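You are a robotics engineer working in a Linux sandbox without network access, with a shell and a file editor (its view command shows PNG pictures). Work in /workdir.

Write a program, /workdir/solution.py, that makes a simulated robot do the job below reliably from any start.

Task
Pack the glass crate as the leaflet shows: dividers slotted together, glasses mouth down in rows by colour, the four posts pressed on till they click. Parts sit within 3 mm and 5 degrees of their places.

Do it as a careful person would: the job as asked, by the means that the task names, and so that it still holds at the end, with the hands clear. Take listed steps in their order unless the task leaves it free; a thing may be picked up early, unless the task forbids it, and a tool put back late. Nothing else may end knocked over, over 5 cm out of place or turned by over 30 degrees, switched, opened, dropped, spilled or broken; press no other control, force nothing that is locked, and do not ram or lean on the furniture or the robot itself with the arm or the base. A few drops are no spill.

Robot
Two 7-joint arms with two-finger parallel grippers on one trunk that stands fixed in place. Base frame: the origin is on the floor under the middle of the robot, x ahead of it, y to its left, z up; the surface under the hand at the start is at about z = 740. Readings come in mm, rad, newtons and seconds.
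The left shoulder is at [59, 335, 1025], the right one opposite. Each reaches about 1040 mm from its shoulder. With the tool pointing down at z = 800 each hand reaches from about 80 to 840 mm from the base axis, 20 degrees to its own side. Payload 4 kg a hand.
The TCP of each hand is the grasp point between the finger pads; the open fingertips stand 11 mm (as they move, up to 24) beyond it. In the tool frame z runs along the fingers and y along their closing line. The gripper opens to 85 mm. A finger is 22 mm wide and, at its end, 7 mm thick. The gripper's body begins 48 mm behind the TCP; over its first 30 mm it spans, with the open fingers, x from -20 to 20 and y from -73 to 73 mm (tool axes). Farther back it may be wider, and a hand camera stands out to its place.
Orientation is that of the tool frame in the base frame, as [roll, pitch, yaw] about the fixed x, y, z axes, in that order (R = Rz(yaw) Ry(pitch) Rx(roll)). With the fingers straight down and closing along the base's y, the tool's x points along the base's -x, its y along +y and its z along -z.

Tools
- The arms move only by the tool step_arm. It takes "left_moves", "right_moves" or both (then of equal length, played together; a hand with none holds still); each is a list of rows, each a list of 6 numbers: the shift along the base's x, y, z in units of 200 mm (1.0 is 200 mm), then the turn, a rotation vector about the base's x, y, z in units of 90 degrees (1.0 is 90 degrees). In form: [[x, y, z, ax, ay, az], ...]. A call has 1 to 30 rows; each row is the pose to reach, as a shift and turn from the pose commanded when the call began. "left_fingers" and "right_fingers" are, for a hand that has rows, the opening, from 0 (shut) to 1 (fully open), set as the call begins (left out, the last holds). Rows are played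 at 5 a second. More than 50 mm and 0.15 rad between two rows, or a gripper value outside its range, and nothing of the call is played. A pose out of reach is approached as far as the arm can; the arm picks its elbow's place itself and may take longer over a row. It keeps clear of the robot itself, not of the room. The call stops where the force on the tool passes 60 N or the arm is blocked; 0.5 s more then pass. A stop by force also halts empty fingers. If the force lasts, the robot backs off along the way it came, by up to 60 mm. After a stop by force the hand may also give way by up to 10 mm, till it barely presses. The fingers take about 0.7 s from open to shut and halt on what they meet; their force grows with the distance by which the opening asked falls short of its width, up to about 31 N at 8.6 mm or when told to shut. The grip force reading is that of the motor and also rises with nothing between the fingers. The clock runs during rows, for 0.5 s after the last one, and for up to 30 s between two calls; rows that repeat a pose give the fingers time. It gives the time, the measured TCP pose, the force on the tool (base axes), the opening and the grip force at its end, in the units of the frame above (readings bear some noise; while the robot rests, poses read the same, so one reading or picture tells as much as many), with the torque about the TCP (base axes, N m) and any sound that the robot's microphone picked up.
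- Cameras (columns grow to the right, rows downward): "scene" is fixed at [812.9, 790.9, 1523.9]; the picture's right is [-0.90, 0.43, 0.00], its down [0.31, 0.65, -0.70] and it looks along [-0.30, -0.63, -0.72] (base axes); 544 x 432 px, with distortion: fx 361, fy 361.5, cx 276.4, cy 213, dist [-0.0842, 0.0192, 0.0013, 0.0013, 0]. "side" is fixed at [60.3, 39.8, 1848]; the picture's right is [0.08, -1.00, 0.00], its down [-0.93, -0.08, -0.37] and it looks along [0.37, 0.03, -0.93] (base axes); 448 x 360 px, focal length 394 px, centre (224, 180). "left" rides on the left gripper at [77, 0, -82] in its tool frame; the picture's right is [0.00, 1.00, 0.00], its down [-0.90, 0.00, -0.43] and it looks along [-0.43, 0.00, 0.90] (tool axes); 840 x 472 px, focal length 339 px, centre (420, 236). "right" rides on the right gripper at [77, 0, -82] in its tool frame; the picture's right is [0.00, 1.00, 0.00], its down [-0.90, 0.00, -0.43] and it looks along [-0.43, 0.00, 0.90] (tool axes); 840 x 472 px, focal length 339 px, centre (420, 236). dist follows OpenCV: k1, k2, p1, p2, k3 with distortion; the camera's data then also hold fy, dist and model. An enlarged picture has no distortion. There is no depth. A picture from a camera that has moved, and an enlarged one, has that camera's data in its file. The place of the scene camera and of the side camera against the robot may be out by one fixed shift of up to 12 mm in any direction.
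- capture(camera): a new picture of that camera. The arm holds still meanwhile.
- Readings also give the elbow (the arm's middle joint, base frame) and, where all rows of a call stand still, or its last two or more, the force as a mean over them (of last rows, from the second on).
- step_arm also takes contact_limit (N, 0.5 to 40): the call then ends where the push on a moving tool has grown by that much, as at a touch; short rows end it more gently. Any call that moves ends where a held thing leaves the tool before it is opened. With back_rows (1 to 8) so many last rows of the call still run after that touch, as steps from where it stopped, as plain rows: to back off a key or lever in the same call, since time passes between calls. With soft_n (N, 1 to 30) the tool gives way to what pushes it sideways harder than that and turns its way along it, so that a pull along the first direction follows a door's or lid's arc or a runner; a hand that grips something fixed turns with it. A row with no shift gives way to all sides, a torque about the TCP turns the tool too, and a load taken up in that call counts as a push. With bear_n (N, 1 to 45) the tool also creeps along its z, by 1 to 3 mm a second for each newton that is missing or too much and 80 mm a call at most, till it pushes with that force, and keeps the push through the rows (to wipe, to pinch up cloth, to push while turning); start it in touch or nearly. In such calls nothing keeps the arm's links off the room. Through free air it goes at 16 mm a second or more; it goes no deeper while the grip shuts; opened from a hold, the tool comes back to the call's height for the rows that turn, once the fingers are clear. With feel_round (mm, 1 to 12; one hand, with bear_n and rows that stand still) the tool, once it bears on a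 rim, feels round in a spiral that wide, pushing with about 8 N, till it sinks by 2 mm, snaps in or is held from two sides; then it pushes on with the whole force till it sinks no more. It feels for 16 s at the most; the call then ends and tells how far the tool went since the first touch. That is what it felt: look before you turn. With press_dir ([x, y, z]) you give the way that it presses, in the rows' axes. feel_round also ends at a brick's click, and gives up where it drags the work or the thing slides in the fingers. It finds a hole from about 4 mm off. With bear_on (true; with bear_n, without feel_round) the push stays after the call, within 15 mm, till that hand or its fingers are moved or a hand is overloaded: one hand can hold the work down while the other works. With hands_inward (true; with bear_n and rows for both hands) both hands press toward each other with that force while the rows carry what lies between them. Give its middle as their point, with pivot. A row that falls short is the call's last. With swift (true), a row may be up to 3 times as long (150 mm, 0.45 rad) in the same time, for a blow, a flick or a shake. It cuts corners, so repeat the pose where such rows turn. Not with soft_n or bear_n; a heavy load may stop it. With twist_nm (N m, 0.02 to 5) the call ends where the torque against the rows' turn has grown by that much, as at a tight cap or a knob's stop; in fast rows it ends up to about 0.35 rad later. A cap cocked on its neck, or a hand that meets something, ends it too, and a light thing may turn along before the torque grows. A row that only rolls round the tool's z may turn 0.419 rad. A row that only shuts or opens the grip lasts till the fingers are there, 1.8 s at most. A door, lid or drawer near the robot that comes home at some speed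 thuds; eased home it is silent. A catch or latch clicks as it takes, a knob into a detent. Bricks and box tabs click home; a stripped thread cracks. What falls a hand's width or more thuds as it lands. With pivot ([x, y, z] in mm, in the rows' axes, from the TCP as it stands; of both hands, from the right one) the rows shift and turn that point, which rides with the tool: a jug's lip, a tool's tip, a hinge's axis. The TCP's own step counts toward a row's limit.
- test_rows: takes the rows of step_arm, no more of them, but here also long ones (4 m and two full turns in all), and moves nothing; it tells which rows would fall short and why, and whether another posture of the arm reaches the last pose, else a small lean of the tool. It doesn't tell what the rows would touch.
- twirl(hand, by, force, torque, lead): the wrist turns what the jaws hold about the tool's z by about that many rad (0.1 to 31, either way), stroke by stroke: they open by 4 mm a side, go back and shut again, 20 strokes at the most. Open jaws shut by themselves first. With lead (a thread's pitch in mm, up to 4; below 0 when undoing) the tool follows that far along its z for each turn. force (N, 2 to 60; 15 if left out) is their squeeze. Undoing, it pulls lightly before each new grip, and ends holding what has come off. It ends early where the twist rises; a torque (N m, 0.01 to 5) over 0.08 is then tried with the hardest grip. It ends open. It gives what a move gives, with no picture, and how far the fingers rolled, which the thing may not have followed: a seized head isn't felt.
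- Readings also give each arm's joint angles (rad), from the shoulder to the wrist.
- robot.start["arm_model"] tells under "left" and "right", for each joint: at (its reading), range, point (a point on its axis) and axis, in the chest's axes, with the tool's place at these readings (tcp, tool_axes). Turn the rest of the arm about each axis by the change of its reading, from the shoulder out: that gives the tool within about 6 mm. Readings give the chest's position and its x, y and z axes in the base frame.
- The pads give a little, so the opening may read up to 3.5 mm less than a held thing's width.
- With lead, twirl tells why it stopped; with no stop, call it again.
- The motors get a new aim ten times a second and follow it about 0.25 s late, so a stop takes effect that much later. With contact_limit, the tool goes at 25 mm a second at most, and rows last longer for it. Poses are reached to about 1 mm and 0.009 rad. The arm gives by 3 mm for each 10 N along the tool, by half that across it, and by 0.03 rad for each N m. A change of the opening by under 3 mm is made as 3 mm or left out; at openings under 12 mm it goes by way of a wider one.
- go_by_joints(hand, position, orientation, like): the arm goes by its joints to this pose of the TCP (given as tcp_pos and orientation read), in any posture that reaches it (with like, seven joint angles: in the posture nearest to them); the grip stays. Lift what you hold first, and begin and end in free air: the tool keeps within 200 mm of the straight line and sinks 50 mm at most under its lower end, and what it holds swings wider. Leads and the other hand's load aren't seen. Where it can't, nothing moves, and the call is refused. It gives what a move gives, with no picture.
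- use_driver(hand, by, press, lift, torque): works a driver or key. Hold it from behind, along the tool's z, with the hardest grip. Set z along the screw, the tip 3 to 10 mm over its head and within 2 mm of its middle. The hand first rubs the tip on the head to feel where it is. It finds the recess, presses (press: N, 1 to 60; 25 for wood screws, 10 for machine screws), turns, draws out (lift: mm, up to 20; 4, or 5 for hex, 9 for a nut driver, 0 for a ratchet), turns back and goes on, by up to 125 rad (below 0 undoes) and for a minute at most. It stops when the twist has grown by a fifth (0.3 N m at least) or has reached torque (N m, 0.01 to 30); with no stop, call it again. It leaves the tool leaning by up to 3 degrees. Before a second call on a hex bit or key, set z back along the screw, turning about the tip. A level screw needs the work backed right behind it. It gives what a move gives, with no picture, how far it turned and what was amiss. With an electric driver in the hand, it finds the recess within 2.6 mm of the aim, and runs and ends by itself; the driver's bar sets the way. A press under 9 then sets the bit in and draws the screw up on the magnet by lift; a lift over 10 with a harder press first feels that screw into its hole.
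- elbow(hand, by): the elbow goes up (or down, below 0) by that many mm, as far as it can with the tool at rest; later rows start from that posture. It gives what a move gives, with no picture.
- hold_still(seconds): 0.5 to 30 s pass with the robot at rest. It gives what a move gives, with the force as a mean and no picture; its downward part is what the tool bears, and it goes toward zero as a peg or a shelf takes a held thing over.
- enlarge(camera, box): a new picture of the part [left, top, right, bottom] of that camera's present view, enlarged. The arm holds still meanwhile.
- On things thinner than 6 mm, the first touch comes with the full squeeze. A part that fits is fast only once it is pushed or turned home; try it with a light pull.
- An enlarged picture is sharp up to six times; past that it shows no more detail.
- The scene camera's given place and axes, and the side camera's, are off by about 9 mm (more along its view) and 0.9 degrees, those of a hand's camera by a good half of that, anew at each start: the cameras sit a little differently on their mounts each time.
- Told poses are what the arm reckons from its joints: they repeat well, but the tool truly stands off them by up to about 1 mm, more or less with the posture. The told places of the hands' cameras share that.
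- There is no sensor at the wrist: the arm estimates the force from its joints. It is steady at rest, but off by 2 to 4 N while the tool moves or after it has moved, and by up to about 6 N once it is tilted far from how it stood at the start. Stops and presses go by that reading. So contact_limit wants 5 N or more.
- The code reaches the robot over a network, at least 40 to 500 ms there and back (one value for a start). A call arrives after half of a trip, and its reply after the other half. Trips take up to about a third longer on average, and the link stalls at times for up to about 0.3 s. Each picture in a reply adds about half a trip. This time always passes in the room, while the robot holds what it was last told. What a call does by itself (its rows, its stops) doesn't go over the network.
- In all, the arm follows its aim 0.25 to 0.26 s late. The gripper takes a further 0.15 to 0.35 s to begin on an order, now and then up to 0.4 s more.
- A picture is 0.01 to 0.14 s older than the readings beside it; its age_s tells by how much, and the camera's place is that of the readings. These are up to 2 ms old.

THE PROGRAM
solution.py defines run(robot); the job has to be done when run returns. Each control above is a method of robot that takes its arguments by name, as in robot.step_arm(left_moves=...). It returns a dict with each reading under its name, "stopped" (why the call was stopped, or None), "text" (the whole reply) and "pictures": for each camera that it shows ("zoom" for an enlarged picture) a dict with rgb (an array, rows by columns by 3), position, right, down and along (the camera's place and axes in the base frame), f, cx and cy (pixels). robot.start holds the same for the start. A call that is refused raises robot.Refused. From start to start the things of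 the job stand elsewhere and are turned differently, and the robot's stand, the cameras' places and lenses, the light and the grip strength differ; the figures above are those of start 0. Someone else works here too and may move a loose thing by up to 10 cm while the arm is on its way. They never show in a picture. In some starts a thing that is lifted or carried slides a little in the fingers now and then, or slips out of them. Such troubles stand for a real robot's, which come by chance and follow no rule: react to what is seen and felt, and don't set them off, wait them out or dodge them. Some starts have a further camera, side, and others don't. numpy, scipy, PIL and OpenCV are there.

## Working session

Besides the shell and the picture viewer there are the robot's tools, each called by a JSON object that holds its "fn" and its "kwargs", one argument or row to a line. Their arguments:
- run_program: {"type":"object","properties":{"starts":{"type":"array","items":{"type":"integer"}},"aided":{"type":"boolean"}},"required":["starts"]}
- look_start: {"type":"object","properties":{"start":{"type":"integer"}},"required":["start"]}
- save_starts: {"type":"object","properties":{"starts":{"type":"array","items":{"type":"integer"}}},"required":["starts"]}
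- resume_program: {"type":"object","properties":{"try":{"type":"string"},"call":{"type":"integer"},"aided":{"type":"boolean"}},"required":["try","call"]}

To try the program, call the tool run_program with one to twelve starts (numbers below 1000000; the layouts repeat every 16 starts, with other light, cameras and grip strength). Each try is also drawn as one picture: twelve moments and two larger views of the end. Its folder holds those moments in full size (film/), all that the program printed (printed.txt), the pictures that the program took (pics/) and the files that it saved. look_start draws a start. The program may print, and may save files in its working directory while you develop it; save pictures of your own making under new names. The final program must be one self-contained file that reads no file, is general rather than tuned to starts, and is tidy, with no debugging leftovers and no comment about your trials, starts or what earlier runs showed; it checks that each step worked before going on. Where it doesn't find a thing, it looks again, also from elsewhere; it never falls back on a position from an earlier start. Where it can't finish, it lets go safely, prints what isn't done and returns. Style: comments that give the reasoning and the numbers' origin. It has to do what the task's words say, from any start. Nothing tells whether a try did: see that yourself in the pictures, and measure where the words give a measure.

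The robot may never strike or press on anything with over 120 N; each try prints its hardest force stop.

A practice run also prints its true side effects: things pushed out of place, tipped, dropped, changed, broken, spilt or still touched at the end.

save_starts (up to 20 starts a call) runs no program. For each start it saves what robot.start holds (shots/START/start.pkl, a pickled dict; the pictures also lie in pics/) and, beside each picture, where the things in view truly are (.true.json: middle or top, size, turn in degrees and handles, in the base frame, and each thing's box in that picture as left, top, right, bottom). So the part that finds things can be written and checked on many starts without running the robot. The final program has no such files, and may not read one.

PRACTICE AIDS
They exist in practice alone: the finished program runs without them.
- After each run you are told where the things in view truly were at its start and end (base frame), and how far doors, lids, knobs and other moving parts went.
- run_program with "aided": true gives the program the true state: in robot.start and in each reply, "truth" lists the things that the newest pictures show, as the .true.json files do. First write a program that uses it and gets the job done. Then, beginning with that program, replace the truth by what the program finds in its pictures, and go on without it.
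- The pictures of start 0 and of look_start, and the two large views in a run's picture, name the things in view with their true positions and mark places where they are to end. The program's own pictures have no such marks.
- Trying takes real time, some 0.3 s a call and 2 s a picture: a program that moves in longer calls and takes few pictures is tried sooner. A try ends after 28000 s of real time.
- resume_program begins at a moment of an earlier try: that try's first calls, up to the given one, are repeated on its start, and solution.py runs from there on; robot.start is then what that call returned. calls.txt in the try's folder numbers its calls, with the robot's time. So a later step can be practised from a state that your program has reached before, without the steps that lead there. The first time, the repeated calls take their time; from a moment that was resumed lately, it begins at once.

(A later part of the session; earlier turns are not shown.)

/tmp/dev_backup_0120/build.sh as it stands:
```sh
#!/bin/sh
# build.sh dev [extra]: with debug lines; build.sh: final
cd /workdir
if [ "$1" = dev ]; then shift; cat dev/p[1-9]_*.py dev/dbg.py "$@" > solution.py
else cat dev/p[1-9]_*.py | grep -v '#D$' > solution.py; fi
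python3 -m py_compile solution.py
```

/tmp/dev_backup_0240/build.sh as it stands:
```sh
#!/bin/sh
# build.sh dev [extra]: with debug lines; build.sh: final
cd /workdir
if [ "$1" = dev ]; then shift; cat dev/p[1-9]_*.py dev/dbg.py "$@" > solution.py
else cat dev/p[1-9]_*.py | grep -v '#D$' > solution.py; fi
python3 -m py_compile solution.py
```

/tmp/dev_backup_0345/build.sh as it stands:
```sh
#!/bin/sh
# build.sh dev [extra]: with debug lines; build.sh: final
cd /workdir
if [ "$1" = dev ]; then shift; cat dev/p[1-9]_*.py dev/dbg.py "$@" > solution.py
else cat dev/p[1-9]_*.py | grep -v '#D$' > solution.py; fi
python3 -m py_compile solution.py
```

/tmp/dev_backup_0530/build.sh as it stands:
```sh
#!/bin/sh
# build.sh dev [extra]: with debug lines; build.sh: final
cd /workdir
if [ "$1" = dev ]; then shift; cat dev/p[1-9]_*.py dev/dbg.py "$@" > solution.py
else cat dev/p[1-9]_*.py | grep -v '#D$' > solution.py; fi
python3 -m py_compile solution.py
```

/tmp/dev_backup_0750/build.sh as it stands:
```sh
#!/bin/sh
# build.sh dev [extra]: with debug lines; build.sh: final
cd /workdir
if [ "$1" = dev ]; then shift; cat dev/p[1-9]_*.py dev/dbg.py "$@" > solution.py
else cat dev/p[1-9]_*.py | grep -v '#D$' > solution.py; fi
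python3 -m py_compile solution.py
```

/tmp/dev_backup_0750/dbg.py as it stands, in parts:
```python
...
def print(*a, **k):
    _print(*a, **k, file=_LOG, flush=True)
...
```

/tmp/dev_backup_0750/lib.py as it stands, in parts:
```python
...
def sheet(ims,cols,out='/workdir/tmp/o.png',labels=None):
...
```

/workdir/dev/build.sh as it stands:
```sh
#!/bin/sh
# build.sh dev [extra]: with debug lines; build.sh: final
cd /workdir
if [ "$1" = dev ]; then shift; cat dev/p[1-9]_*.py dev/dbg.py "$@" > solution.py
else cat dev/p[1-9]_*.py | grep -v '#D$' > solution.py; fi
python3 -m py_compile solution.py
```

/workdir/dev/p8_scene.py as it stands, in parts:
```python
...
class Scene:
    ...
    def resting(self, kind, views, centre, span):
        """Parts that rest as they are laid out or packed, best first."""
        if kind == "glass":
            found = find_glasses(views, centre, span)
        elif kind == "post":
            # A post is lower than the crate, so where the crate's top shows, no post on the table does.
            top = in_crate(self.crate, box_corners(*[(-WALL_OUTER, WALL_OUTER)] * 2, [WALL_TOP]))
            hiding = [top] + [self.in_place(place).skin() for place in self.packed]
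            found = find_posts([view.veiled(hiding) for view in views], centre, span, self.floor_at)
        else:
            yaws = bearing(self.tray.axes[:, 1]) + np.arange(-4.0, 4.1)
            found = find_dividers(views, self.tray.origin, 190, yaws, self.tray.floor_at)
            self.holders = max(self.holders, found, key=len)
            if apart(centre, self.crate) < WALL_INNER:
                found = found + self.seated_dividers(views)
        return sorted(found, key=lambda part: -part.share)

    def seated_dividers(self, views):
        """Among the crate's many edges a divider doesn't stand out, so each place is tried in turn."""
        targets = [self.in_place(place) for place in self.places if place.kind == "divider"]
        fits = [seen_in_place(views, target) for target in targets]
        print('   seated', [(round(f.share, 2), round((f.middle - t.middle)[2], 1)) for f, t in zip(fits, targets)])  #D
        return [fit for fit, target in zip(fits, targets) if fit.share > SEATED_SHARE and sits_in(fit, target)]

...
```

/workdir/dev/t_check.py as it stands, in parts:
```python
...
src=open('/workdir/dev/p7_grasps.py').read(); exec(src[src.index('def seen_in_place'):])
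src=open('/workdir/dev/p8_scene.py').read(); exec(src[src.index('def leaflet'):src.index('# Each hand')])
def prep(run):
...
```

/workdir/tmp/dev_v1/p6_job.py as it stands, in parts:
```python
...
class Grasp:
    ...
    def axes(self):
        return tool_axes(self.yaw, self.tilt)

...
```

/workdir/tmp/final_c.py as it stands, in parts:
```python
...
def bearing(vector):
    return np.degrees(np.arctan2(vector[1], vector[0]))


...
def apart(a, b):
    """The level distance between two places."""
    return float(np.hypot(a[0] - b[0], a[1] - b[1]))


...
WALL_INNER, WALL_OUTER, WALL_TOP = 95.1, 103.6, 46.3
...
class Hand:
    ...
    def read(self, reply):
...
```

```bash
cd /workdir && sh dev/build.sh; for s in 222 217 215; do echo == $s; grep -E "check|seated|Setback|found|outlook|doubting|packed|Giving|Not done" runs/027_start$s/log.txt | cut -c1-170; done; grep -n "post" runs/027_start217/log.txt | head
```

```text
== 222
   found black divider [578. 290. 765.] lean 0 x [-0.11  0.99  0.  ] 0.95
   found black divider [524. 283. 765.] lean 0 x [-0.12  0.99 -0.  ] 0.93
   found white divider [414. 271. 766.] lean 0 x [-0.12  0.99 -0.  ] 0.91
   found white divider [469. 277. 766.] lean 0 x [-0.11  0.99 -0.  ] 0.86
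outlook divider [450. 350.] 4 missing []
   check [1.51 0.01 0.65] 0.5 deg 0.92
Setback: FORCED.
   seated [(np.float64(0.91), np.float64(0.2)), (np.float64(0.19), np.float64(4.8)), (np.float64(0.26), np.float64(6.9)), (np.float64(0.21), np.float64(5.1))]
   found white divider [487.   5. 765.] lean 0 x [ 1.    0.06 -0.  ] 0.91
   found black divider [579. 282. 766.] lean 0 x [-0.12  0.99  0.  ] 0.84
   found white divider [417. 247. 766.] lean 0 x [-0.12  0.99 -0.  ] 0.65
   found black divider [524. 284. 765.] lean 0 x [-0.12  0.99 -0.  ] 0.95
outlook divider [450. 350.] 3 missing []
   check [ 1.15 -0.01  1.06] 0.2 deg 0.93
Setback: FORCED.
   seated [(np.float64(0.88), np.float64(1.0)), (np.float64(0.94), np.float64(0.8)), (np.float64(0.4), np.float64(7.1)), (np.float64(0.33), np.float64(6.5))]
   found white divider [490. -59. 765.] lean 0 x [1.   0.06 0.  ] 0.94
   found black divider [578. 289. 765.] lean 0 x [-0.12  0.99 -0.  ] 0.93
   found black divider [524. 283. 765.] lean 0 x [-0.12  0.99 -0.  ] 0.92
outlook divider [450. 350.] 2 missing []
   check [0.95 0.2  0.25] 0.3 deg 0.86
Setback: FORCED.
   seated [(np.float64(0.89), np.float64(0.3)), (np.float64(0.91), np.float64(0.3)), (np.float64(0.86), np.float64(0.5)), (np.float64(0.33), np.float64(5.3))]
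   found black divider [457. -29. 765.] lean 0 x [ 0.06 -1.    0.  ] 0.86
   found black divider [578. 290. 765.] lean 0 x [-0.12  0.99  0.  ] 0.95
outlook divider [450. 350.] 1 missing []
   check [ 0.64 -0.24  1.77] 1.4 deg 0.81
Setback: FORCED.
   seated [(np.float64(0.91), np.float64(0.6)), (np.float64(0.91), np.float64(0.5)), (np.float64(0.85), np.float64(-0.0)), (np.float64(0.89), np.float64(0.0))]
   found black divider [521. -26. 764.] lean 0 x [ 0.06 -1.   -0.  ] 0.89
outlook divider [450. 350.] 0 missing []
   found green glass [ 559. -340.  781.] lean 0 z [ 0. -0.  1.] 0.74
outlook glass [ 570. -230.] 9 missing []
   check [-0.23 -0.09  0.6 ] 0.2 deg 0.84
The crate is packed.
== 217
   found black divider [570. 301. 766.] lean 0 x [ 0.06  1.   -0.  ] 0.89
   found black divider [625. 299. 765.] lean 0 x [ 0.06  1.   -0.  ] 0.81
   found white divider [515. 305. 766.] lean 0 x [ 0.06  1.   -0.  ] 0.77
   found white divider [460. 308. 766.] lean 0 x [0.06 1.   0.  ] 0.76
outlook divider [450. 350.] 4 missing []
   check [ 0.64 -0.06  0.52] 0.8 deg 0.94
Setback: FORCED.
   seated [(np.float64(0.86), np.float64(0.7)), (np.float64(0.18), np.float64(4.7)), (np.float64(0.27), np.float64(6.6)), (np.float64(0.19), np.float64(5.1))]
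   found white divider [523.  57. 765.] lean 0 x [ 1.   -0.04  0.  ] 0.86
   found black divider [625. 287. 766.] lean 0 x [ 0.06  1.   -0.  ] 0.82
   found black divider [571. 293. 766.] lean 0 x [0.06 1.   0.  ] 0.73
   found white divider [514. 279. 765.] lean 0 x [ 0.06  1.   -0.  ] 0.58
outlook divider [450. 350.] 3 missing []
   check [0.58 0.13 0.25] 0.5 deg 0.89
Setback: FORCED.
   seated [(np.float64(0.89), np.float64(1.4)), (np.float64(0.93), np.float64(0.9)), (np.float64(0.46), np.float64(9.6)), (np.float64(0.31), np.float64(0.5))]
   found black divider [623. 280. 766.] lean 0 x [ 0.05  1.   -0.  ] 0.95
   found white divider [521.  -5. 765.] lean 0 x [ 1.   -0.03 -0.01] 0.93
   found black divider [570. 301. 765.] lean 0 x [ 0.06  1.   -0.  ] 0.87
outlook divider [450. 350.] 2 missing []
   check [ 0.78  0.02 -0.87] 0.3 deg 0.74
Setback: FORCED.
   seated [(np.float64(0.92), np.float64(0.7)), (np.float64(0.8), np.float64(-2.4)), (np.float64(0.83), np.float64(-0.7)), (np.float64(0.32), np.float64(-0.3))]
   found black divider [490.  27. 764.] lean 1 x [-0.03 -1.   -0.01] 0.83
   found black divider [567. 286. 766.] lean 0 x [0.04 1.   0.  ] 0.76
outlook divider [450. 350.] 1 missing []
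   check [ 0.54 -0.17 -0.1 ] 0.5 deg 0.81
Setback: FORCED.
   seated [(np.float64(0.91), np.float64(0.3)), (np.float64(0.91), np.float64(-0.1)), (np.float64(0.89), np.float64(-0.3)), (np.float64(0.85), np.float64(0.1))]
   found black divider [553.  25. 765.] lean 0 x [-0.03 -1.   -0.01] 0.85
outlook divider [450. 350.] 0 missing []
   found green glass [ 403. -171.  781.] lean 0 z [ 0. -0.  1.] 0.74
outlook glass [ 570. -230.] 9 missing []
   check [-1.14 -0.91  0.9 ] 0.0 deg 0.81
The crate is packed.
== 215
   found white divider [550. 374. 765.] lean 0 x [ 0.  1. -0.] 0.95
   found white divider [605. 374. 765.] lean 0 x [ 0.  1. -0.] 0.91
   found black divider [661. 373. 765.] lean 0 x [ 0.  1. -0.] 0.9
   found black divider [715. 373. 766.] lean 0 x [0. 1. 0.] 0.9
outlook divider [450. 350.] 4 missing []
   check [ 0.88 -0.13  0.7 ] 0.4 deg 0.91
Setback: FORCED.
   seated [(np.float64(0.9), np.float64(1.3)), (np.float64(0.39), np.float64(5.4)), (np.float64(0.28), np.float64(1.4)), (np.float64(0.26), np.float64(3.8))]
   found white divider [645.  82. 766.] lean 0 x [-0.08 -1.   -0.  ] 0.9
   found black divider [715. 375. 766.] lean 0 x [ 0.  1. -0.] 0.93
   found white divider [605. 374. 765.] lean 0 x [ 0.  1. -0.] 0.91
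   found black divider [660. 373. 765.] lean 0 x [ 0.  1. -0.] 0.88
outlook divider [450. 350.] 3 missing []
   check [-0.99 -0.2   0.03] 0.5 deg 0.87
Setback: FORCED.
   seated [(np.float64(0.9), np.float64(1.0)), (np.float64(0.93), np.float64(1.1)), (np.float64(0.33), np.float64(-0.4)), (np.float64(0.35), np.float64(6.1))]
   found white divider [581.  88. 766.] lean 0 x [-0.08 -1.   -0.  ] 0.93
   found black divider [715. 374. 766.] lean 0 x [0. 1. 0.] 0.93
   found black divider [660. 374. 766.] lean 0 x [ 0.  1. -0.] 0.9
outlook divider [450. 350.] 2 missing []
   check [-0.85 -0.12  0.62] 0.1 deg 0.9
Setback: FORCED.
   seated [(np.float64(0.91), np.float64(0.1)), (np.float64(0.9), np.float64(-0.1)), (np.float64(0.87), np.float64(0.2)), (np.float64(0.41), np.float64(1.0))]
   found black divider [617. 116. 765.] lean 0 x [-1.    0.09  0.  ] 0.87
   found black divider [716. 346. 766.] lean 0 x [-0.  1.  0.] 0.74
outlook divider [450. 350.] 1 missing []
   check [-0.91 -0.27  0.48] 0.3 deg 0.88
Setback: FORCED.
   seated [(np.float64(0.9), np.float64(0.7)), (np.float64(0.87), np.float64(0.7)), (np.float64(0.81), np.float64(0.2)), (np.float64(0.86), np.float64(0.5))]
   found black divider [610.  53. 765.] lean 0 x [-1.    0.08  0.  ] 0.86
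outlook divider [450. 350.] 0 missing []
   found green glass [ 663. -227.  781.] lean 0 z [-0. -0.  1.] 0.72
outlook glass [ 570. -230.] 9 missing []
   check [-0.12 -0.26  0.55] 0.2 deg 0.69
The crate is packed.
```

```bash
cd /workdir && python3 - <<'E'
def sub(f,a,b):
    s=open(f).read(); assert s.count(a)==1,(f,a,s.count(a)); open(f,'w').write(s.replace(a,b))
sub('dev/p8_scene.py','''            if apart(centre, self.crate) < WALL_INNER:
                found = found + self.seated_dividers(views)
''','')
sub('dev/p8_scene.py','''        else:
            yaws = bearing(self.tray.axes[:, 1])''','''        elif apart(centre, self.crate) < WALL_INNER:
            found = self.seated_dividers(views)
        else:
            yaws = bearing(self.tray.axes[:, 1])''')
E
sh dev/build.sh dev && timeout 500 python3 dev/mock.py 3 0 | tail -2; tail -1 tmp/mock/log.txt; sh dev/build.sh; grep -c "#D" solution.py; awk 'length>125' solution.py | wc -l; cp solution.py tmp/final_d.py; diff tmp/final_c.py solution.py
```

```text
calls 491 52.403834691
The crate is packed.
0
0
1590c1590,1592
<     """Whether a part is in this place. A glass has 5 mm of play toward the corners of its cell."""
---
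>     """Whether a part is in this place. A glass has 5 mm of play toward the corners of its cell.
>     Seen from one side, a divider's play in its guides passes for up to 3 mm of height; one that
>     is caught stands 9 mm higher or more at its middle."""
1592,1593c1594,1596
<     return (part.name == place.name and aligned and apart(part.middle, place.middle) < 6
<             and abs(part.middle[2] - place.middle[2]) < 3 and angle_between(part.axes[:, 2], place.axes[:, 2]) < 4)
---
>     low = abs(part.middle[2] - place.middle[2]) < (4.5 if part.kind == "divider" else 3)
>     return (part.name == place.name and aligned and low and apart(part.middle, place.middle) < 6
>             and angle_between(part.axes[:, 2], place.axes[:, 2]) < 4)
1620a1624
> SEATED_SHARE = 0.6          # a divider in its place has 0.75 and more, the empty place's shadows up to 0.5
1807c1811
<         """Parts that rest as they are laid out, best first."""
---
>         """Parts that rest as they are laid out or packed, best first."""
1814a1819,1820
>         elif apart(centre, self.crate) < WALL_INNER:
>             found = self.seated_dividers(views)
1820a1827,1832
>     def seated_dividers(self, views):
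>         """Among the crate's many edges a divider doesn't stand out, so each place is tried in turn."""
>         targets = [self.in_place(place) for place in self.places if place.kind == "divider"]
>         fits = [seen_in_place(views, target) for target in targets]
>         return [fit for fit, target in zip(fits, targets) if fit.share > SEATED_SHARE and sits_in(fit, target)]
> 
2279c2291
<         if seen.share < 0.35 or not sits_in(seen, target):
---
>         if seen.share < (SEATED_SHARE if place.kind == "divider" else 0.35) or not sits_in(seen, target):
```

{"fn": "run_program", "kwargs": {
  "starts": [224,225,226,227,228,229,230,231,232,233,234,238]
}}

```text
start 224: the program ran to its end; ended at 900 s after 488 calls; force stops 0; side effects: none; picture: runs/028_start224/film.png
truly, at the start (base frame, mm): glass crate middle [470.0, 57.0, 768.0], turned 2.0 degrees; white divider middle [473.0, 340.0, 766.0], turned -94.0 degrees; black divider middle [583.0, 332.0, 766.0], turned -94.0 degrees; white divider middle [418.0, 344.0, 766.0], turned -94.0 degrees; black divider middle [528.0, 336.0, 766.0], turned -94.0 degrees; green glass middle [337.0, -124.0, 781.0], turned -113.0 degrees; green glass middle [440.0, -313.0, 781.0], turned -90.0 degrees; green glass middle [690.0, -284.0, 773.0], turned -149.0 degrees; orange glass middle [340.0, -313.0, 781.0], turned -90.0 degrees; orange glass middle [440.0, -137.0, 781.0], turned -90.0 degrees; orange glass middle [540.0, -137.0, 781.0], turned -90.0 degrees; blue glass middle [340.0, -225.0, 781.0], turned -90.0 degrees; blue glass middle [440.0, -225.0, 781.0], turned -90.0 degrees; blue glass middle [509.0, -321.0, 781.0], turned -94.0 degrees; stacking post middle [392.0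, 432.0, 759.0], turned 108.0 degrees; stacking post middle [374.0, 356.0, 759.0], turned -83.0 degrees
truly, at the end (base frame, mm): glass crate middle [470.0, 57.0, 768.0], turned 2.0 degrees; white divider middle [438.0, 56.0, 765.0], turned 92.0 degrees; black divider middle [470.0, 90.0, 765.0], turned -178.0 degrees; white divider middle [503.0, 58.0, 765.0], turned 92.0 degrees; black divider middle [471.0, 25.0, 765.0], turned -178.0 degrees; green glass middle [533.0, 123.0, 780.0], turned -21.0 degrees; green glass middle [468.0, 121.0, 780.0], turned -29.0 degrees; green glass middle [404.0, 120.0, 780.0], turned -102.0 degrees; orange glass middle [534.0, 59.0, 780.0], turned -179.0 degrees; orange glass middle [406.0, 55.0, 780.0], turned -149.0 degrees; orange glass middle [470.0, 57.0, 780.0], turned -58.0 degrees; blue glass middle [535.0, -5.0, 780.0], turned -59.0 degrees; blue glass middle [472.0, -8.0, 780.0], turned -43.0 degrees; blue glass middle [407.0, -9.0, 780.0], turned -47.0 degrees; stacking post middle [367.0, -52.0, 808.0], turned 58.0 degrees; stacking post middle [361.0, 160.0, 808.0], turned 21.0 degrees
The crate is packed.

start 225: the program ran to its end; ended at 1051 s after 516 calls; force stops 0; side effects: none; picture: runs/028_start225/film.png
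truly, at the start (base frame, mm): glass crate middle [413.0, -106.0, 768.0], turned -91.0 degrees; white divider middle [418.0, 232.0, 766.0], turned -83.0 degrees; black divider middle [527.0, 246.0, 766.0], turned -83.0 degrees; white divider middle [364.0, 225.0, 766.0], turned -83.0 degrees; black divider middle [473.0, 239.0, 766.0], turned -83.0 degrees; green glass middle [263.0, -292.0, 781.0], turned -90.0 degrees; green glass middle [363.0, -469.0, 781.0], turned -90.0 degrees; green glass middle [492.0, -382.0, 781.0], turned -5.0 degrees; orange glass middle [263.0, -468.0, 781.0], turned -90.0 degrees; orange glass middle [379.0, -277.0, 781.0], turned 106.0 degrees; orange glass middle [589.0, -272.0, 773.0], turned 3.0 degrees; blue glass middle [263.0, -380.0, 781.0], turned -90.0 degrees; blue glass middle [363.0, -381.0, 781.0], turned -90.0 degrees; blue glass middle [463.0, -469.0, 781.0], turned -90.0 degrees; stacking post middle [316.0, 333.0, 759.0], turned -112.0 degrees; stacking post middle [266.0, 278.0, 759.0], turned 98.0 degrees
truly, at the end (base frame, mm): glass crate middle [413.0, -105.0, 768.0], turned -91.0 degrees; white divider middle [414.0, -73.0, 765.0], turned -1.0 degrees; black divider middle [446.0, -106.0, 765.0], turned -91.0 degrees; white divider middle [413.0, -138.0, 765.0], turned -1.0 degrees; black divider middle [382.0, -105.0, 765.0], turned -91.0 degrees; green glass middle [477.0, -171.0, 780.0], turned 89.0 degrees; green glass middle [477.0, -106.0, 780.0], turned 43.0 degrees; green glass middle [478.0, -43.0, 780.0], turned 39.0 degrees; orange glass middle [412.0, -170.0, 780.0], turned 29.0 degrees; orange glass middle [413.0, -105.0, 780.0], turned 45.0 degrees; orange glass middle [414.0, -42.0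, 780.0], turned 61.0 degrees; blue glass middle [348.0, -168.0, 780.0], turned 119.0 degrees; blue glass middle [348.0, -104.0, 780.0], turned 89.0 degrees; blue glass middle [350.0, -41.0, 780.0], turned -31.0 degrees; stacking post middle [306.0, -210.0, 808.0], turned 56.0 degrees; stacking post middle [309.0, 2.0, 808.0], turned -131.0 degrees
The black divider didn't go in.
Setback: the black divider wouldn't go in.
The crate is packed.

start 226: the program ran to its end; ended at 1017 s after 524 calls; force stops 0; side effects: none; picture: runs/028_start226/film.png
truly, at the start (base frame, mm): glass crate middle [538.0, 66.0, 768.0], turned -8.0 degrees; white divider middle [560.0, 364.0, 766.0], turned -87.0 degrees; black divider middle [669.0, 370.0, 766.0], turned -87.0 degrees; white divider middle [505.0, 361.0, 766.0], turned -87.0 degrees; black divider middle [614.0, 367.0, 766.0], turned -87.0 degrees; green glass middle [411.0, -143.0, 781.0], turned -179.0 degrees; green glass middle [610.0, -389.0, 773.0], turned 170.0 degrees; green glass middle [640.0, -225.0, 781.0], turned -90.0 degrees; orange glass middle [439.0, -387.0, 773.0], turned 131.0 degrees; orange glass middle [540.0, -137.0, 781.0], turned -90.0 degrees; orange glass middle [640.0, -137.0, 781.0], turned -90.0 degrees; blue glass middle [452.0, -251.0, 781.0], turned -91.0 degrees; blue glass middle [565.0, -228.0, 781.0], turned 23.0 degrees; blue glass middle [863.0, -226.0, 773.0], turned -130.0 degrees; stacking post middle [347.0, 515.0, 751.0], turned 134.0 degrees; stacking post middle [409.0, 348.0, 759.0], turned 110.0 degrees
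truly, at the end (base frame, mm): glass crate middle [537.0, 66.0, 768.0], turned -8.0 degrees; white divider middle [570.0, 61.0, 765.0], turned 82.0 degrees; black divider middle [543.0, 97.0, 765.0], turned 172.0 degrees; white divider middle [506.0, 70.0, 765.0], turned 82.0 degrees; black divider middle [534.0, 34.0, 765.0], turned 172.0 degrees; green glass middle [609.0, 120.0, 780.0], turned -111.0 degrees; green glass middle [546.0, 129.0, 780.0], turned -153.0 degrees; green glass middle [484.0, 137.0, 780.0], turned 22.0 degrees; orange glass middle [600.0, 57.0, 780.0], turned -116.0 degrees; orange glass middle [538.0, 66.0, 780.0], turned -68.0 degrees; orange glass middle [474.0, 74.0, 780.0], turned -82.0 degrees; blue glass middle [465.0, 11.0, 780.0], turned -69.0 degrees; blue glass middle [528.0, 1.0, 780.0], turned 61.0 degrees; blue glass middle [592.0, -7.0, 780.0], turned -18.0 degrees; stacking post middle [447.0, 185.0, 808.0], turned -81.0 degrees; stacking post middle [628.0, -54.0, 808.0], turned -133.0 degrees
Setback: the green glass isn't where it was.
The crate is packed.

start 227: the program ran to its end; ended at 1224 s after 554 calls; force stops 0; side effects: none; picture: runs/028_start227/film.png
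truly, at the start (base frame, mm): glass crate middle [517.0, 10.0, 768.0], turned -89.0 degrees; white divider middle [550.0, 339.0, 766.0], turned -95.0 degrees; black divider middle [660.0, 330.0, 766.0], turned -95.0 degrees; white divider middle [496.0, 344.0, 766.0], turned -95.0 degrees; black divider middle [605.0, 335.0, 766.0], turned -95.0 degrees; green glass middle [428.0, -208.0, 781.0], turned -88.0 degrees; green glass middle [533.0, -381.0, 781.0], turned -88.0 degrees; green glass middle [748.0, -127.0, 773.0], turned -103.0 degrees; orange glass middle [433.0, -384.0, 781.0], turned -88.0 degrees; orange glass middle [528.0, -205.0, 781.0], turned -88.0 degrees; orange glass middle [628.0, -202.0, 781.0], turned -88.0 degrees; blue glass middle [419.0, -303.0, 781.0], turned 54.0 degrees; blue glass middle [530.0, -293.0, 781.0], turned -88.0 degrees; blue glass middle [660.0, -347.0, 781.0], turned 56.0 degrees; stacking post middle [407.0, 445.0, 759.0], turned -70.0 degrees; stacking post middle [439.0, 356.0, 759.0], turned 6.0 degrees
truly, at the end (base frame, mm): glass crate middle [517.0, 10.0, 768.0], turned -90.0 degrees; white divider middle [517.0, -23.0, 765.0], turned -179.0 degrees; black divider middle [549.0, 10.0, 765.0], turned 91.0 degrees; white divider middle [517.0, 41.0, 765.0], turned -179.0 degrees; black divider middle [485.0, 9.0, 765.0], turned 91.0 degrees; green glass middle [580.0, 11.0, 780.0], turned -74.0 degrees; green glass middle [580.0, 74.0, 780.0], turned -32.0 degrees; green glass middle [582.0, -54.0, 780.0], turned -57.0 degrees; orange glass middle [517.0, -55.0, 780.0], turned -13.0 degrees; orange glass middle [515.0, 74.0, 780.0], turned -43.0 degrees; orange glass middle [517.0, 10.0, 780.0], turned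 -59.0 degrees; blue glass middle [452.0, -56.0, 780.0], turned 129.0 degrees; blue glass middle [453.0, 10.0, 780.0], turned -58.0 degrees; blue glass middle [453.0, 73.0, 780.0], turned 102.0 degrees; stacking post middle [622.0, 117.0, 808.0], turned 64.0 degrees; stacking post middle [410.0, 115.0, 808.0], turned 95.0 degrees
Setback: the green glass isn't where it was.
The crate is packed.

start 228: the program ran to its end; ended at 909 s after 495 calls; force stops 0; side effects: none; picture: runs/028_start228/film.png
truly, at the start (base frame, mm): glass crate middle [501.0, 82.0, 768.0], turned 4.0 degrees; white divider middle [572.0, 375.0, 766.0], turned -97.0 degrees; black divider middle [681.0, 363.0, 766.0], turned -97.0 degrees; white divider middle [517.0, 382.0, 766.0], turned -97.0 degrees; black divider middle [626.0, 369.0, 766.0], turned -97.0 degrees; green glass middle [465.0, -128.0, 781.0], turned -86.0 degrees; green glass middle [611.0, -389.0, 773.0], turned 5.0 degrees; green glass middle [762.0, -250.0, 773.0], turned 152.0 degrees; orange glass middle [478.0, -304.0, 781.0], turned -86.0 degrees; orange glass middle [565.0, -121.0, 781.0], turned -86.0 degrees; orange glass middle [754.0, -147.0, 773.0], turned -161.0 degrees; blue glass middle [471.0, -216.0, 781.0], turned -86.0 degrees; blue glass middle [571.0, -209.0, 781.0], turned -86.0 degrees; blue glass middle [677.0, -289.0, 781.0], turned -86.0 degrees; stacking post middle [438.0, 497.0, 759.0], turned -176.0 degrees; stacking post middle [451.0, 419.0, 768.0], turned -97.0 degrees
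truly, at the end (base frame, mm): glass crate middle [501.0, 82.0, 768.0], turned 4.0 degrees; white divider middle [533.0, 84.0, 765.0], turned 94.0 degrees; black divider middle [499.0, 113.0, 765.0], turned -177.0 degrees; white divider middle [469.0, 80.0, 765.0], turned 94.0 degrees; black divider middle [502.0, 49.0, 765.0], turned -176.0 degrees; green glass middle [433.0, 141.0, 780.0], turned -67.0 degrees; green glass middle [496.0, 145.0, 780.0], turned 58.0 degrees; green glass middle [561.0, 150.0, 780.0], turned -159.0 degrees; orange glass middle [436.0, 77.0, 780.0], turned -52.0 degrees; orange glass middle [501.0, 82.0, 780.0], turned -67.0 degrees; orange glass middle [565.0, 86.0, 780.0], turned -127.0 degrees; blue glass middle [505.0, 17.0, 780.0], turned -37.0 degrees; blue glass middle [441.0, 14.0, 780.0], turned -52.0 degrees; blue glass middle [569.0, 22.0, 780.0], turned -127.0 degrees; stacking post middle [614.0, -17.0, 808.0], turned -120.0 degrees; stacking post middle [402.0, -31.0, 808.0], turned -122.0 degrees
The crate is packed.

start 229: the program ran to its end; ended at 1154 s after 537 calls; force stops 0; side effects: none; picture: runs/028_start229/film.png
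truly, at the start (base frame, mm): glass crate middle [417.0, 114.0, 768.0], turned -85.0 degrees; white divider middle [455.0, 414.0, 766.0], turned -91.0 degrees; black divider middle [565.0, 413.0, 766.0], turned -91.0 degrees; white divider middle [400.0, 415.0, 766.0], turned -91.0 degrees; black divider middle [510.0, 414.0, 766.0], turned -91.0 degrees; green glass middle [329.0, -84.0, 781.0], turned -139.0 degrees; green glass middle [439.0, -281.0, 781.0], turned -96.0 degrees; green glass middle [547.0, -203.0, 781.0], turned -96.0 degrees; orange glass middle [339.0, -271.0, 781.0], turned -96.0 degrees; orange glass middle [456.0, -106.0, 781.0], turned -96.0 degrees; orange glass middle [556.0, -116.0, 781.0], turned -96.0 degrees; blue glass middle [348.0, -183.0, 781.0], turned -96.0 degrees; blue glass middle [418.0, -184.0, 781.0], turned 176.0 degrees; blue glass middle [538.0, -291.0, 781.0], turned -96.0 degrees; stacking post middle [394.0, 575.0, 751.0], turned 73.0 degrees; stacking post middle [331.0, 446.0, 768.0], turned -91.0 degrees
truly, at the end (base frame, mm): glass crate middle [417.0, 114.0, 768.0], turned -85.0 degrees; white divider middle [414.0, 146.0, 765.0], turned -175.0 degrees; black divider middle [449.0, 117.0, 765.0], turned 96.0 degrees; white divider middle [421.0, 82.0, 765.0], turned -175.0 degrees; black divider middle [385.0, 112.0, 765.0], turned 96.0 degrees; green glass middle [486.0, 57.0, 780.0], turned -118.0 degrees; green glass middle [481.0, 120.0, 780.0], turned -61.0 degrees; green glass middle [474.0, 185.0, 780.0], turned -90.0 degrees; orange glass middle [424.0, 50.0, 780.0], turned -150.0 degrees; orange glass middle [411.0, 178.0, 780.0], turned -60.0 degrees; orange glass middle [417.0, 114.0,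 780.0], turned -76.0 degrees; blue glass middle [359.0, 44.0, 780.0], turned 0.0 degrees; blue glass middle [353.0, 108.0, 780.0], turned -163.0 degrees; blue glass middle [347.0, 172.0, 780.0], turned -46.0 degrees; stacking post middle [512.0, 230.0, 808.0], turned 159.0 degrees; stacking post middle [301.0, 210.0, 808.0], turned -145.0 degrees
Setback: the blue glass isn't where it was.
The crate is packed.

start 230: the program ran to its end; ended at 962 s after 470 calls; force stops 0; side effects: none; picture: runs/028_start230/film.png
truly, at the start (base frame, mm): glass crate middle [435.0, -60.0, 768.0], turned -93.0 degrees; white divider middle [451.0, 294.0, 766.0], turned -90.0 degrees; black divider middle [561.0, 294.0, 766.0], turned -90.0 degrees; white divider middle [396.0, 295.0, 766.0], turned -90.0 degrees; black divider middle [506.0, 294.0, 766.0], turned -90.0 degrees; green glass middle [323.0, -246.0, 781.0], turned 69.0 degrees; green glass middle [435.0, -438.0, 781.0], turned -96.0 degrees; green glass middle [567.0, -355.0, 781.0], turned -167.0 degrees; orange glass middle [357.0, -432.0, 781.0], turned 160.0 degrees; orange glass middle [455.0, -277.0, 781.0], turned 179.0 degrees; orange glass middle [552.0, -273.0, 781.0], turned -96.0 degrees; blue glass middle [344.0, -341.0, 781.0], turned -96.0 degrees; blue glass middle [467.0, -360.0, 781.0], turned -97.0 degrees; blue glass middle [549.0, -438.0, 781.0], turned -86.0 degrees; stacking post middle [347.0, 410.0, 759.0], turned -99.0 degrees; stacking post middle [327.0, 325.0, 768.0], turned -90.0 degrees
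truly, at the end (base frame, mm): glass crate middle [437.0, -58.0, 768.0], turned -94.0 degrees; white divider middle [438.0, -26.0, 765.0], turned -4.0 degrees; black divider middle [469.0, -61.0, 765.0], turned -94.0 degrees; white divider middle [435.0, -91.0, 765.0], turned -4.0 degrees; black divider middle [404.0, -56.0, 765.0], turned -94.0 degrees; green glass middle [496.0, -127.0, 780.0], turned -115.0 degrees; green glass middle [499.0, -63.0, 780.0], turned -54.0 degrees; green glass middle [505.0, 1.0, 780.0], turned -141.0 degrees; orange glass middle [431.0, -122.0, 780.0], turned 6.0 degrees; orange glass middle [440.0, 6.0, 780.0], turned -140.0 degrees; orange glass middle [436.0, -59.0, 780.0], turned -54.0 degrees; blue glass middle [368.0, -116.0, 780.0], turned 141.0 degrees; blue glass middle [373.0, -55.0, 780.0], turned -71.0 degrees; blue glass middle [375.0, 10.0, 780.0], turned -30.0 degrees; stacking post middle [535.0, -171.0, 808.0], turned -120.0 degrees; stacking post middle [338.0, 55.0, 808.0], turned 177.0 degrees
The crate is packed.

start 231: the program ran to its end; ended at 1034 s after 572 calls; force stops 0; side effects: none; picture: runs/028_start231/film.png
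truly, at the start (base frame, mm): glass crate middle [613.0, 84.0, 768.0], turned 175.0 degrees; white divider middle [605.0, 375.0, 766.0], turned -90.0 degrees; black divider middle [715.0, 375.0, 766.0], turned -90.0 degrees; white divider middle [550.0, 375.0, 766.0], turned -90.0 degrees; black divider middle [660.0, 375.0, 766.0], turned -90.0 degrees; green glass middle [477.0, -165.0, 781.0], turned -84.0 degrees; green glass middle [596.0, -329.0, 781.0], turned -84.0 degrees; green glass middle [663.0, -228.0, 781.0], turned -135.0 degrees; orange glass middle [512.0, -325.0, 781.0], turned 170.0 degrees; orange glass middle [576.0, -154.0, 781.0], turned -84.0 degrees; orange glass middle [676.0, -143.0, 781.0], turned -84.0 degrees; blue glass middle [487.0, -252.0, 781.0], turned -84.0 degrees; blue glass middle [586.0, -241.0, 781.0], turned -84.0 degrees; blue glass middle [850.0, -238.0, 773.0], turned -19.0 degrees; stacking post middle [474.0, 443.0, 759.0], turned 134.0 degrees; stacking post middle [452.0, 406.0, 759.0], turned 25.0 degrees
truly, at the end (base frame, mm): glass crate middle [613.0, 84.0, 768.0], turned 175.0 degrees; white divider middle [580.0, 87.0, 765.0], turned 85.0 degrees; black divider middle [609.0, 52.0, 765.0], turned -5.0 degrees; white divider middle [645.0, 82.0, 765.0], turned 85.0 degrees; black divider middle [615.0, 117.0, 765.0], turned 175.0 degrees; green glass middle [544.0, 26.0, 780.0], turned -59.0 degrees; green glass middle [606.0, 20.0, 780.0], turned -28.0 degrees; green glass middle [670.0, 16.0, 780.0], turned -95.0 degrees; orange glass middle [550.0, 90.0, 780.0], turned -45.0 degrees; orange glass middle [612.0, 85.0, 780.0], turned -99.0 degrees; orange glass middle [678.0, 79.0, 780.0], turned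 -28.0 degrees; blue glass middle [554.0, 154.0, 780.0], turned -115.0 degrees; blue glass middle [619.0, 149.0, 780.0], turned -14.0 degrees; blue glass middle [683.0, 143.0, 780.0], turned 51.0 degrees; stacking post middle [709.0, -30.0, 808.0], turned 7.0 degrees; stacking post middle [498.0, -12.0, 808.0], turned -128.0 degrees
Setback: the white divider slipped out of the fingers.
Setback: the orange glass isn't where it was.
The crate is packed.

start 232: the program ran to its end; ended at 1059 s after 539 calls; force stops 0; side effects: none; picture: runs/028_start232/film.png
truly, at the start (base frame, mm): glass crate middle [596.0, -23.0, 768.0], turned -89.0 degrees; white divider middle [605.0, 281.0, 766.0], turned -81.0 degrees; black divider middle [714.0, 299.0, 766.0], turned -81.0 degrees; white divider middle [551.0, 272.0, 766.0], turned -81.0 degrees; black divider middle [660.0, 290.0, 766.0], turned -81.0 degrees; green glass middle [464.0, -242.0, 781.0], turned -85.0 degrees; green glass middle [552.0, -426.0, 781.0], turned -87.0 degrees; green glass middle [843.0, -374.0, 773.0], turned 155.0 degrees; orange glass middle [479.0, -418.0, 781.0], turned -85.0 degrees; orange glass middle [574.0, -225.0, 781.0], turned -31.0 degrees; orange glass middle [678.0, -256.0, 781.0], turned -136.0 degrees; blue glass middle [500.0, -329.0, 781.0], turned 13.0 degrees; blue glass middle [571.0, -321.0, 781.0], turned -85.0 degrees; blue glass middle [679.0, -400.0, 781.0], turned -85.0 degrees; stacking post middle [484.0, 361.0, 759.0], turned -110.0 degrees; stacking post middle [493.0, 320.0, 759.0], turned 158.0 degrees
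truly, at the end (base frame, mm): glass crate middle [596.0, -23.0, 768.0], turned -89.0 degrees; white divider middle [595.0, -54.0, 765.0], turned 1.0 degrees; black divider middle [628.0, -21.0, 765.0], turned -90.0 degrees; white divider middle [596.0, 10.0, 765.0], turned -179.0 degrees; black divider middle [564.0, -22.0, 765.0], turned -90.0 degrees; green glass middle [660.0, -22.0, 780.0], turned -11.0 degrees; green glass middle [659.0, 42.0, 780.0], turned -57.0 degrees; green glass middle [661.0, -86.0, 780.0], turned 121.0 degrees; orange glass middle [597.0, -87.0, 780.0], turned -15.0 degrees; orange glass middle [595.0, -24.0, 780.0], turned 0.0 degrees; orange glass middle [595.0, 42.0, 780.0], turned -90.0 degrees; blue glass middle [532.0, 40.0, 780.0], turned 58.0 degrees; blue glass middle [531.0, -24.0, 780.0], turned -55.0 degrees; blue glass middle [532.0, -87.0, 780.0], turned -39.0 degrees; stacking post middle [703.0, -128.0, 808.0], turned -32.0 degrees; stacking post middle [701.0, 84.0, 808.0], turned 138.0 degrees
Setback: the white divider isn't where it was.
Setback: the green glass slipped out of the fingers.
The crate is packed.

start 233: the program ran to its end; ended at 937 s after 488 calls; force stops 0; side effects: none; picture: runs/028_start233/film.png
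truly, at the start (base frame, mm): glass crate middle [522.0, 25.0, 768.0], turned -92.0 degrees; white divider middle [516.0, 305.0, 766.0], turned -93.0 degrees; black divider middle [626.0, 298.0, 766.0], turned -93.0 degrees; white divider middle [461.0, 308.0, 766.0], turned -93.0 degrees; black divider middle [571.0, 302.0, 766.0], turned -93.0 degrees; green glass middle [403.0, -173.0, 781.0], turned -34.0 degrees; green glass middle [490.0, -363.0, 781.0], turned -90.0 degrees; green glass middle [569.0, -268.0, 781.0], turned 89.0 degrees; orange glass middle [365.0, -360.0, 781.0], turned 91.0 degrees; orange glass middle [490.0, -187.0, 781.0], turned -90.0 degrees; orange glass middle [721.0, -176.0, 773.0], turned -70.0 degrees; blue glass middle [390.0, -275.0, 781.0], turned -90.0 degrees; blue glass middle [490.0, -275.0, 781.0], turned -90.0 degrees; blue glass middle [717.0, -268.0, 773.0], turned 111.0 degrees; stacking post middle [399.0, 533.0, 751.0], turned 114.0 degrees; stacking post middle [396.0, 322.0, 759.0], turned -14.0 degrees
truly, at the end (base frame, mm): glass crate middle [522.0, 25.0, 768.0], turned -92.0 degrees; white divider middle [521.0, -8.0, 765.0], turned -2.0 degrees; black divider middle [554.0, 23.0, 765.0], turned -92.0 degrees; white divider middle [524.0, 57.0, 765.0], turned -2.0 degrees; black divider middle [490.0, 25.0, 765.0], turned -92.0 degrees; green glass middle [585.0, -42.0, 780.0], turned -20.0 degrees; green glass middle [586.0, 23.0, 780.0], turned -62.0 degrees; green glass middle [589.0, 87.0, 780.0], turned 100.0 degrees; orange glass middle [520.0, -40.0, 780.0], turned -76.0 degrees; orange glass middle [525.0, 88.0, 780.0], turned -47.0 degrees; orange glass middle [522.0, 25.0, 780.0], turned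 -57.0 degrees; blue glass middle [458.0, 27.0, 780.0], turned -2.0 degrees; blue glass middle [459.0, 91.0, 780.0], turned -62.0 degrees; blue glass middle [456.0, -37.0, 780.0], turned -132.0 degrees; stacking post middle [413.0, -78.0, 808.0], turned 123.0 degrees; stacking post middle [632.0, 127.0, 808.0], turned -148.0 degrees
The crate is packed.

start 234: the program ran to its end; ended at 1044 s after 579 calls; force stops 0; side effects: none; picture: runs/028_start234/film.png
truly, at the start (base frame, mm): glass crate middle [419.0, 109.0, 768.0], turned -84.0 degrees; white divider middle [476.0, 473.0, 766.0], turned -93.0 degrees; black divider middle [585.0, 468.0, 766.0], turned -93.0 degrees; white divider middle [421.0, 475.0, 766.0], turned -93.0 degrees; black divider middle [530.0, 470.0, 766.0], turned -93.0 degrees; green glass middle [328.0, -123.0, 781.0], turned -91.0 degrees; green glass middle [452.0, -291.0, 781.0], turned -31.0 degrees; green glass middle [669.0, -210.0, 773.0], turned 171.0 degrees; orange glass middle [350.0, -293.0, 781.0], turned 171.0 degrees; orange glass middle [413.0, -133.0, 781.0], turned -44.0 degrees; orange glass middle [625.0, -120.0, 773.0], turned -96.0 degrees; blue glass middle [327.0, -211.0, 781.0], turned -91.0 degrees; blue glass middle [427.0, -212.0, 781.0], turned -91.0 degrees; blue glass middle [533.0, -262.0, 781.0], turned -92.0 degrees; stacking post middle [319.0, 558.0, 759.0], turned -93.0 degrees; stacking post middle [272.0, 509.0, 751.0], turned 175.0 degrees
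truly, at the end (base frame, mm): glass crate middle [419.0, 109.0, 768.0], turned -84.0 degrees; white divider middle [422.0, 77.0, 765.0], turned -174.0 degrees; black divider middle [451.0, 112.0, 765.0], turned 95.0 degrees; white divider middle [416.0, 141.0, 765.0], turned -174.0 degrees; black divider middle [387.0, 106.0, 765.0], turned 96.0 degrees; green glass middle [489.0, 52.0, 780.0], turned -86.0 degrees; green glass middle [482.0, 116.0, 780.0], turned 4.0 degrees; green glass middle [477.0, 179.0, 780.0], turned -138.0 degrees; orange glass middle [425.0, 45.0, 780.0], turned 118.0 degrees; orange glass middle [413.0, 173.0, 780.0], turned -9.0 degrees; orange glass middle [419.0, 110.0, 780.0], turned -60.0 degrees; blue glass middle [362.0, 39.0, 780.0], turned 110.0 degrees; blue glass middle [355.0, 103.0, 780.0], turned -70.0 degrees; blue glass middle [349.0, 166.0, 780.0], turned -55.0 degrees; stacking post middle [535.0, 14.0, 808.0], turned -153.0 degrees; stacking post middle [324.0, -6.0, 808.0], turned 114.0 degrees
Setback: the green glass isn't where it was.
The crate is packed.

start 238: the program ran to its end; ended at 986 s after 532 calls; force stops 0; side effects: none; picture: runs/028_start238/film.png
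truly, at the start (base frame, mm): glass crate middle [489.0, -27.0, 768.0], turned -87.0 degrees; white divider middle [469.0, 277.0, 766.0], turned -83.0 degrees; black divider middle [578.0, 290.0, 766.0], turned -83.0 degrees; white divider middle [414.0, 271.0, 766.0], turned -83.0 degrees; black divider middle [524.0, 283.0, 766.0], turned -83.0 degrees; green glass middle [340.0, -260.0, 781.0], turned -90.0 degrees; green glass middle [491.0, -451.0, 781.0], turned -63.0 degrees; green glass middle [559.0, -340.0, 781.0], turned -90.0 degrees; orange glass middle [340.0, -436.0, 781.0], turned -90.0 degrees; orange glass middle [440.0, -260.0, 781.0], turned -90.0 degrees; orange glass middle [680.0, -188.0, 773.0], turned -125.0 degrees; blue glass middle [362.0, -347.0, 781.0], turned 103.0 degrees; blue glass middle [440.0, -348.0, 781.0], turned -90.0 degrees; blue glass middle [688.0, -316.0, 773.0], turned -97.0 degrees; stacking post middle [316.0, 376.0, 759.0], turned 47.0 degrees; stacking post middle [358.0, 271.0, 759.0], turned 176.0 degrees
truly, at the end (base frame, mm): glass crate middle [489.0, -27.0, 768.0], turned -86.0 degrees; white divider middle [487.0, 5.0, 765.0], turned 4.0 degrees; black divider middle [521.0, -26.0, 765.0], turned -86.0 degrees; white divider middle [491.0, -60.0, 765.0], turned 4.0 degrees; black divider middle [457.0, -30.0, 765.0], turned -87.0 degrees; green glass middle [557.0, -87.0, 780.0], turned 50.0 degrees; green glass middle [554.0, -22.0, 780.0], turned -14.0 degrees; green glass middle [549.0, 41.0, 780.0], turned -11.0 degrees; orange glass middle [493.0, -90.0, 780.0], turned 93.0 degrees; orange glass middle [484.0, 37.0, 780.0], turned -42.0 degrees; orange glass middle [489.0, -28.0, 780.0],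 turned -91.0 degrees; blue glass middle [429.0, -95.0, 780.0], turned -73.0 degrees; blue glass middle [425.0, -31.0, 780.0], turned -56.0 degrees; blue glass middle [421.0, 32.0, 780.0], turned -48.0 degrees; stacking post middle [390.0, -140.0, 808.0], turned 55.0 degrees; stacking post middle [376.0, 72.0, 808.0], turned -117.0 degrees
The crate is packed.
```

```bash
cd /workdir && cat > tmp/m.py <<'E'
import numpy as np, itertools
D={
224:[(470,57,2),[(438,56),(470,90),(503,58),(471,25)],[(533,123),(468,121),(404,120),(534,59),(406,55),(470,57),(535,-5),(472,-8),(407,-9)],[(367,-52),(361,160)]],
225:[(413,-105,-91),[(414,-73),(446,-106),(413,-138),(382,-105)],[(477,-171),(477,-106),(478,-43),(412,-170),(413,-105),(414,-42),(348,-168),(348,-104),(350,-41)],[(306,-210),(309,2)]],
226:[(537,66,-8),[(570,61),(543,97),(506,70),(534,34)],[(609,120),(546,129),(484,137),(600,57),(538,66),(474,74),(465,11),(528,1),(592,-7)],[(447,185),(628,-54)]],
227:[(517,10,-90),[(517,-23),(549,10),(517,41),(485,9)],[(580,11),(580,74),(582,-54),(517,-55),(515,74),(517,10),(452,-56),(453,10),(453,73)],[(622,117),(410,115)]],
228:[(501,82,4),[(533,84),(499,113),(469,80),(502,49)],[(433,141),(496,145),(561,150),(436,77),(501,82),(565,86),(505,17),(441,14),(569,22)],[(614,-17),(402,-31)]],
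229:[(417,114,-85),[(414,146),(449,117),(421,82),(385,112)],[(486,57),(481,120),(474,185),(424,50),(411,178),(417,114),(359,44),(353,108),(347,172)],[(512,230),(301,210)]],
230:[(437,-58,-94),[(438,-26),(469,-61),(435,-91),(404,-56)],[(496,-127),(499,-63),(505,1),(431,-122),(440,6),(436,-59),(368,-116),(373,-55),(375,10)],[(535,-171),(338,55)]],
231:[(613,84,175),[(580,87),(609,52),(645,82),(615,117)],[(544,26),(606,20),(670,16),(550,90),(612,85),(678,79),(554,154),(619,149),(683,143)],[(709,-30),(498,-12)]],
232:[(596,-23,-89),[(595,-54),(628,-21),(596,10),(564,-22)],[(660,-22),(659,42),(661,-86),(597,-87),(595,-24),(595,42),(532,40),(531,-24),(532,-87)],[(703,-128),(701,84)]],
233:[(522,25,-92),[(521,-8),(554,23),(524,57),(490,25)],[(585,-42),(586,23),(589,87),(520,-40),(525,88),(522,25),(458,27),(459,91),(456,-37)],[(413,-78),(632,127)]],
234:[(419,109,-84),[(422,77),(451,112),(416,141),(387,106)],[(489,52),(482,116),(477,179),(425,45),(413,173),(419,110),(362,39),(355,103),(349,166)],[(535,14),(324,-6)]],
238:[(489,-27,-86),[(487,5),(521,-26),(491,-60),(457,-30)],[(557,-87),(554,-22),(549,41),(493,-90),(484,37),(489,-28),(429,-95),(425,-31),(421,32)],[(390,-140),(376,72)]]}
def R(a): a=np.radians(a); return np.array([[np.cos(a),-np.sin(a)],[np.sin(a),np.cos(a)]])
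for s,(c,dv,gl,po) in D.items():
    best=None
    for dx,dy,da in itertools.product(np.linspace(-.5,.5,11),repeat=3):
        o=np.array([c[0]+dx,c[1]+dy]); q=(np.array(po)-o)@R(c[2]+da)
        e=((np.abs(q)-106)**2).sum()+.3*(dx*dx+dy*dy)
        if best is None or e<best[0]: best=(e,o,R(c[2]+da))
    _,o,r=best
    g=(np.array(gl)-o)@r; d=(np.array(dv)-o)@r; p=(np.array(po)-o)@r
    rows=list(np.round(g[:,1]/64).astype(int)); cells={tuple(np.round(x/64)) for x in g}
    print(s,'glass max %.1f'%np.linalg.norm(g-np.round(g/64)*64,axis=1).max(),'divider %.1f'%np.linalg.norm(d-np.round(d/32)*32,axis=1).max(),'post %.1f'%np.linalg.norm(np.abs(p)-106,axis=1).max(),'rows ok',rows==[1,1,1,0,0,0,-1,-1,-1],len(cells),'white across',abs(d[0,0])>30 and abs(d[2,0])>30)
E
python3 tmp/m.py; cat > tmp/a.py <<'E'
exec(open('/workdir/dev/lib.py').read())
ims=[];L=[]
for r in sorted(glob.glob('/workdir/runs/028_start*')):
    f=sorted(glob.glob(r+'/pics/*_right.png'))[-1]
    ims.append(cv2.resize(np.array(Image.open(f).convert('RGB'))[:400,170:670],None,fx=.7,fy=.7,interpolation=cv2.INTER_AREA)); L.append(r[-3:])
sheet(ims,4,labels=L)
E
python3 tmp/a.py
```

```text
224 glass max 1.0 divider 1.4 post 0.1 rows ok True 9 white across True
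225 glass max 1.5 divider 0.6 post 0.1 rows ok True 9 white across True
226 glass max 1.4 divider 1.2 post 0.2 rows ok True 9 white across True
227 glass max 2.1 divider 1.1 post 0.1 rows ok True 9 white across True
228 glass max 1.3 divider 1.4 post 0.3 rows ok True 9 white across True
229 glass max 1.6 divider 1.6 post 0.1 rows ok True 9 white across True
230 glass max 2.1 divider 1.2 post 0.1 rows ok True 9 white across True
231 glass max 1.6 divider 1.1 post 0.2 rows ok True 9 white across True
232 glass max 1.5 divider 1.6 post 0.1 rows ok True 9 white across True
233 glass max 1.6 divider 0.8 post 0.2 rows ok True 9 white across True
234 glass max 1.1 divider 0.7 post 0.3 rows ok True 9 white across True
238 glass max 1.5 divider 1.2 post 0.3 rows ok True 9 white across True
```

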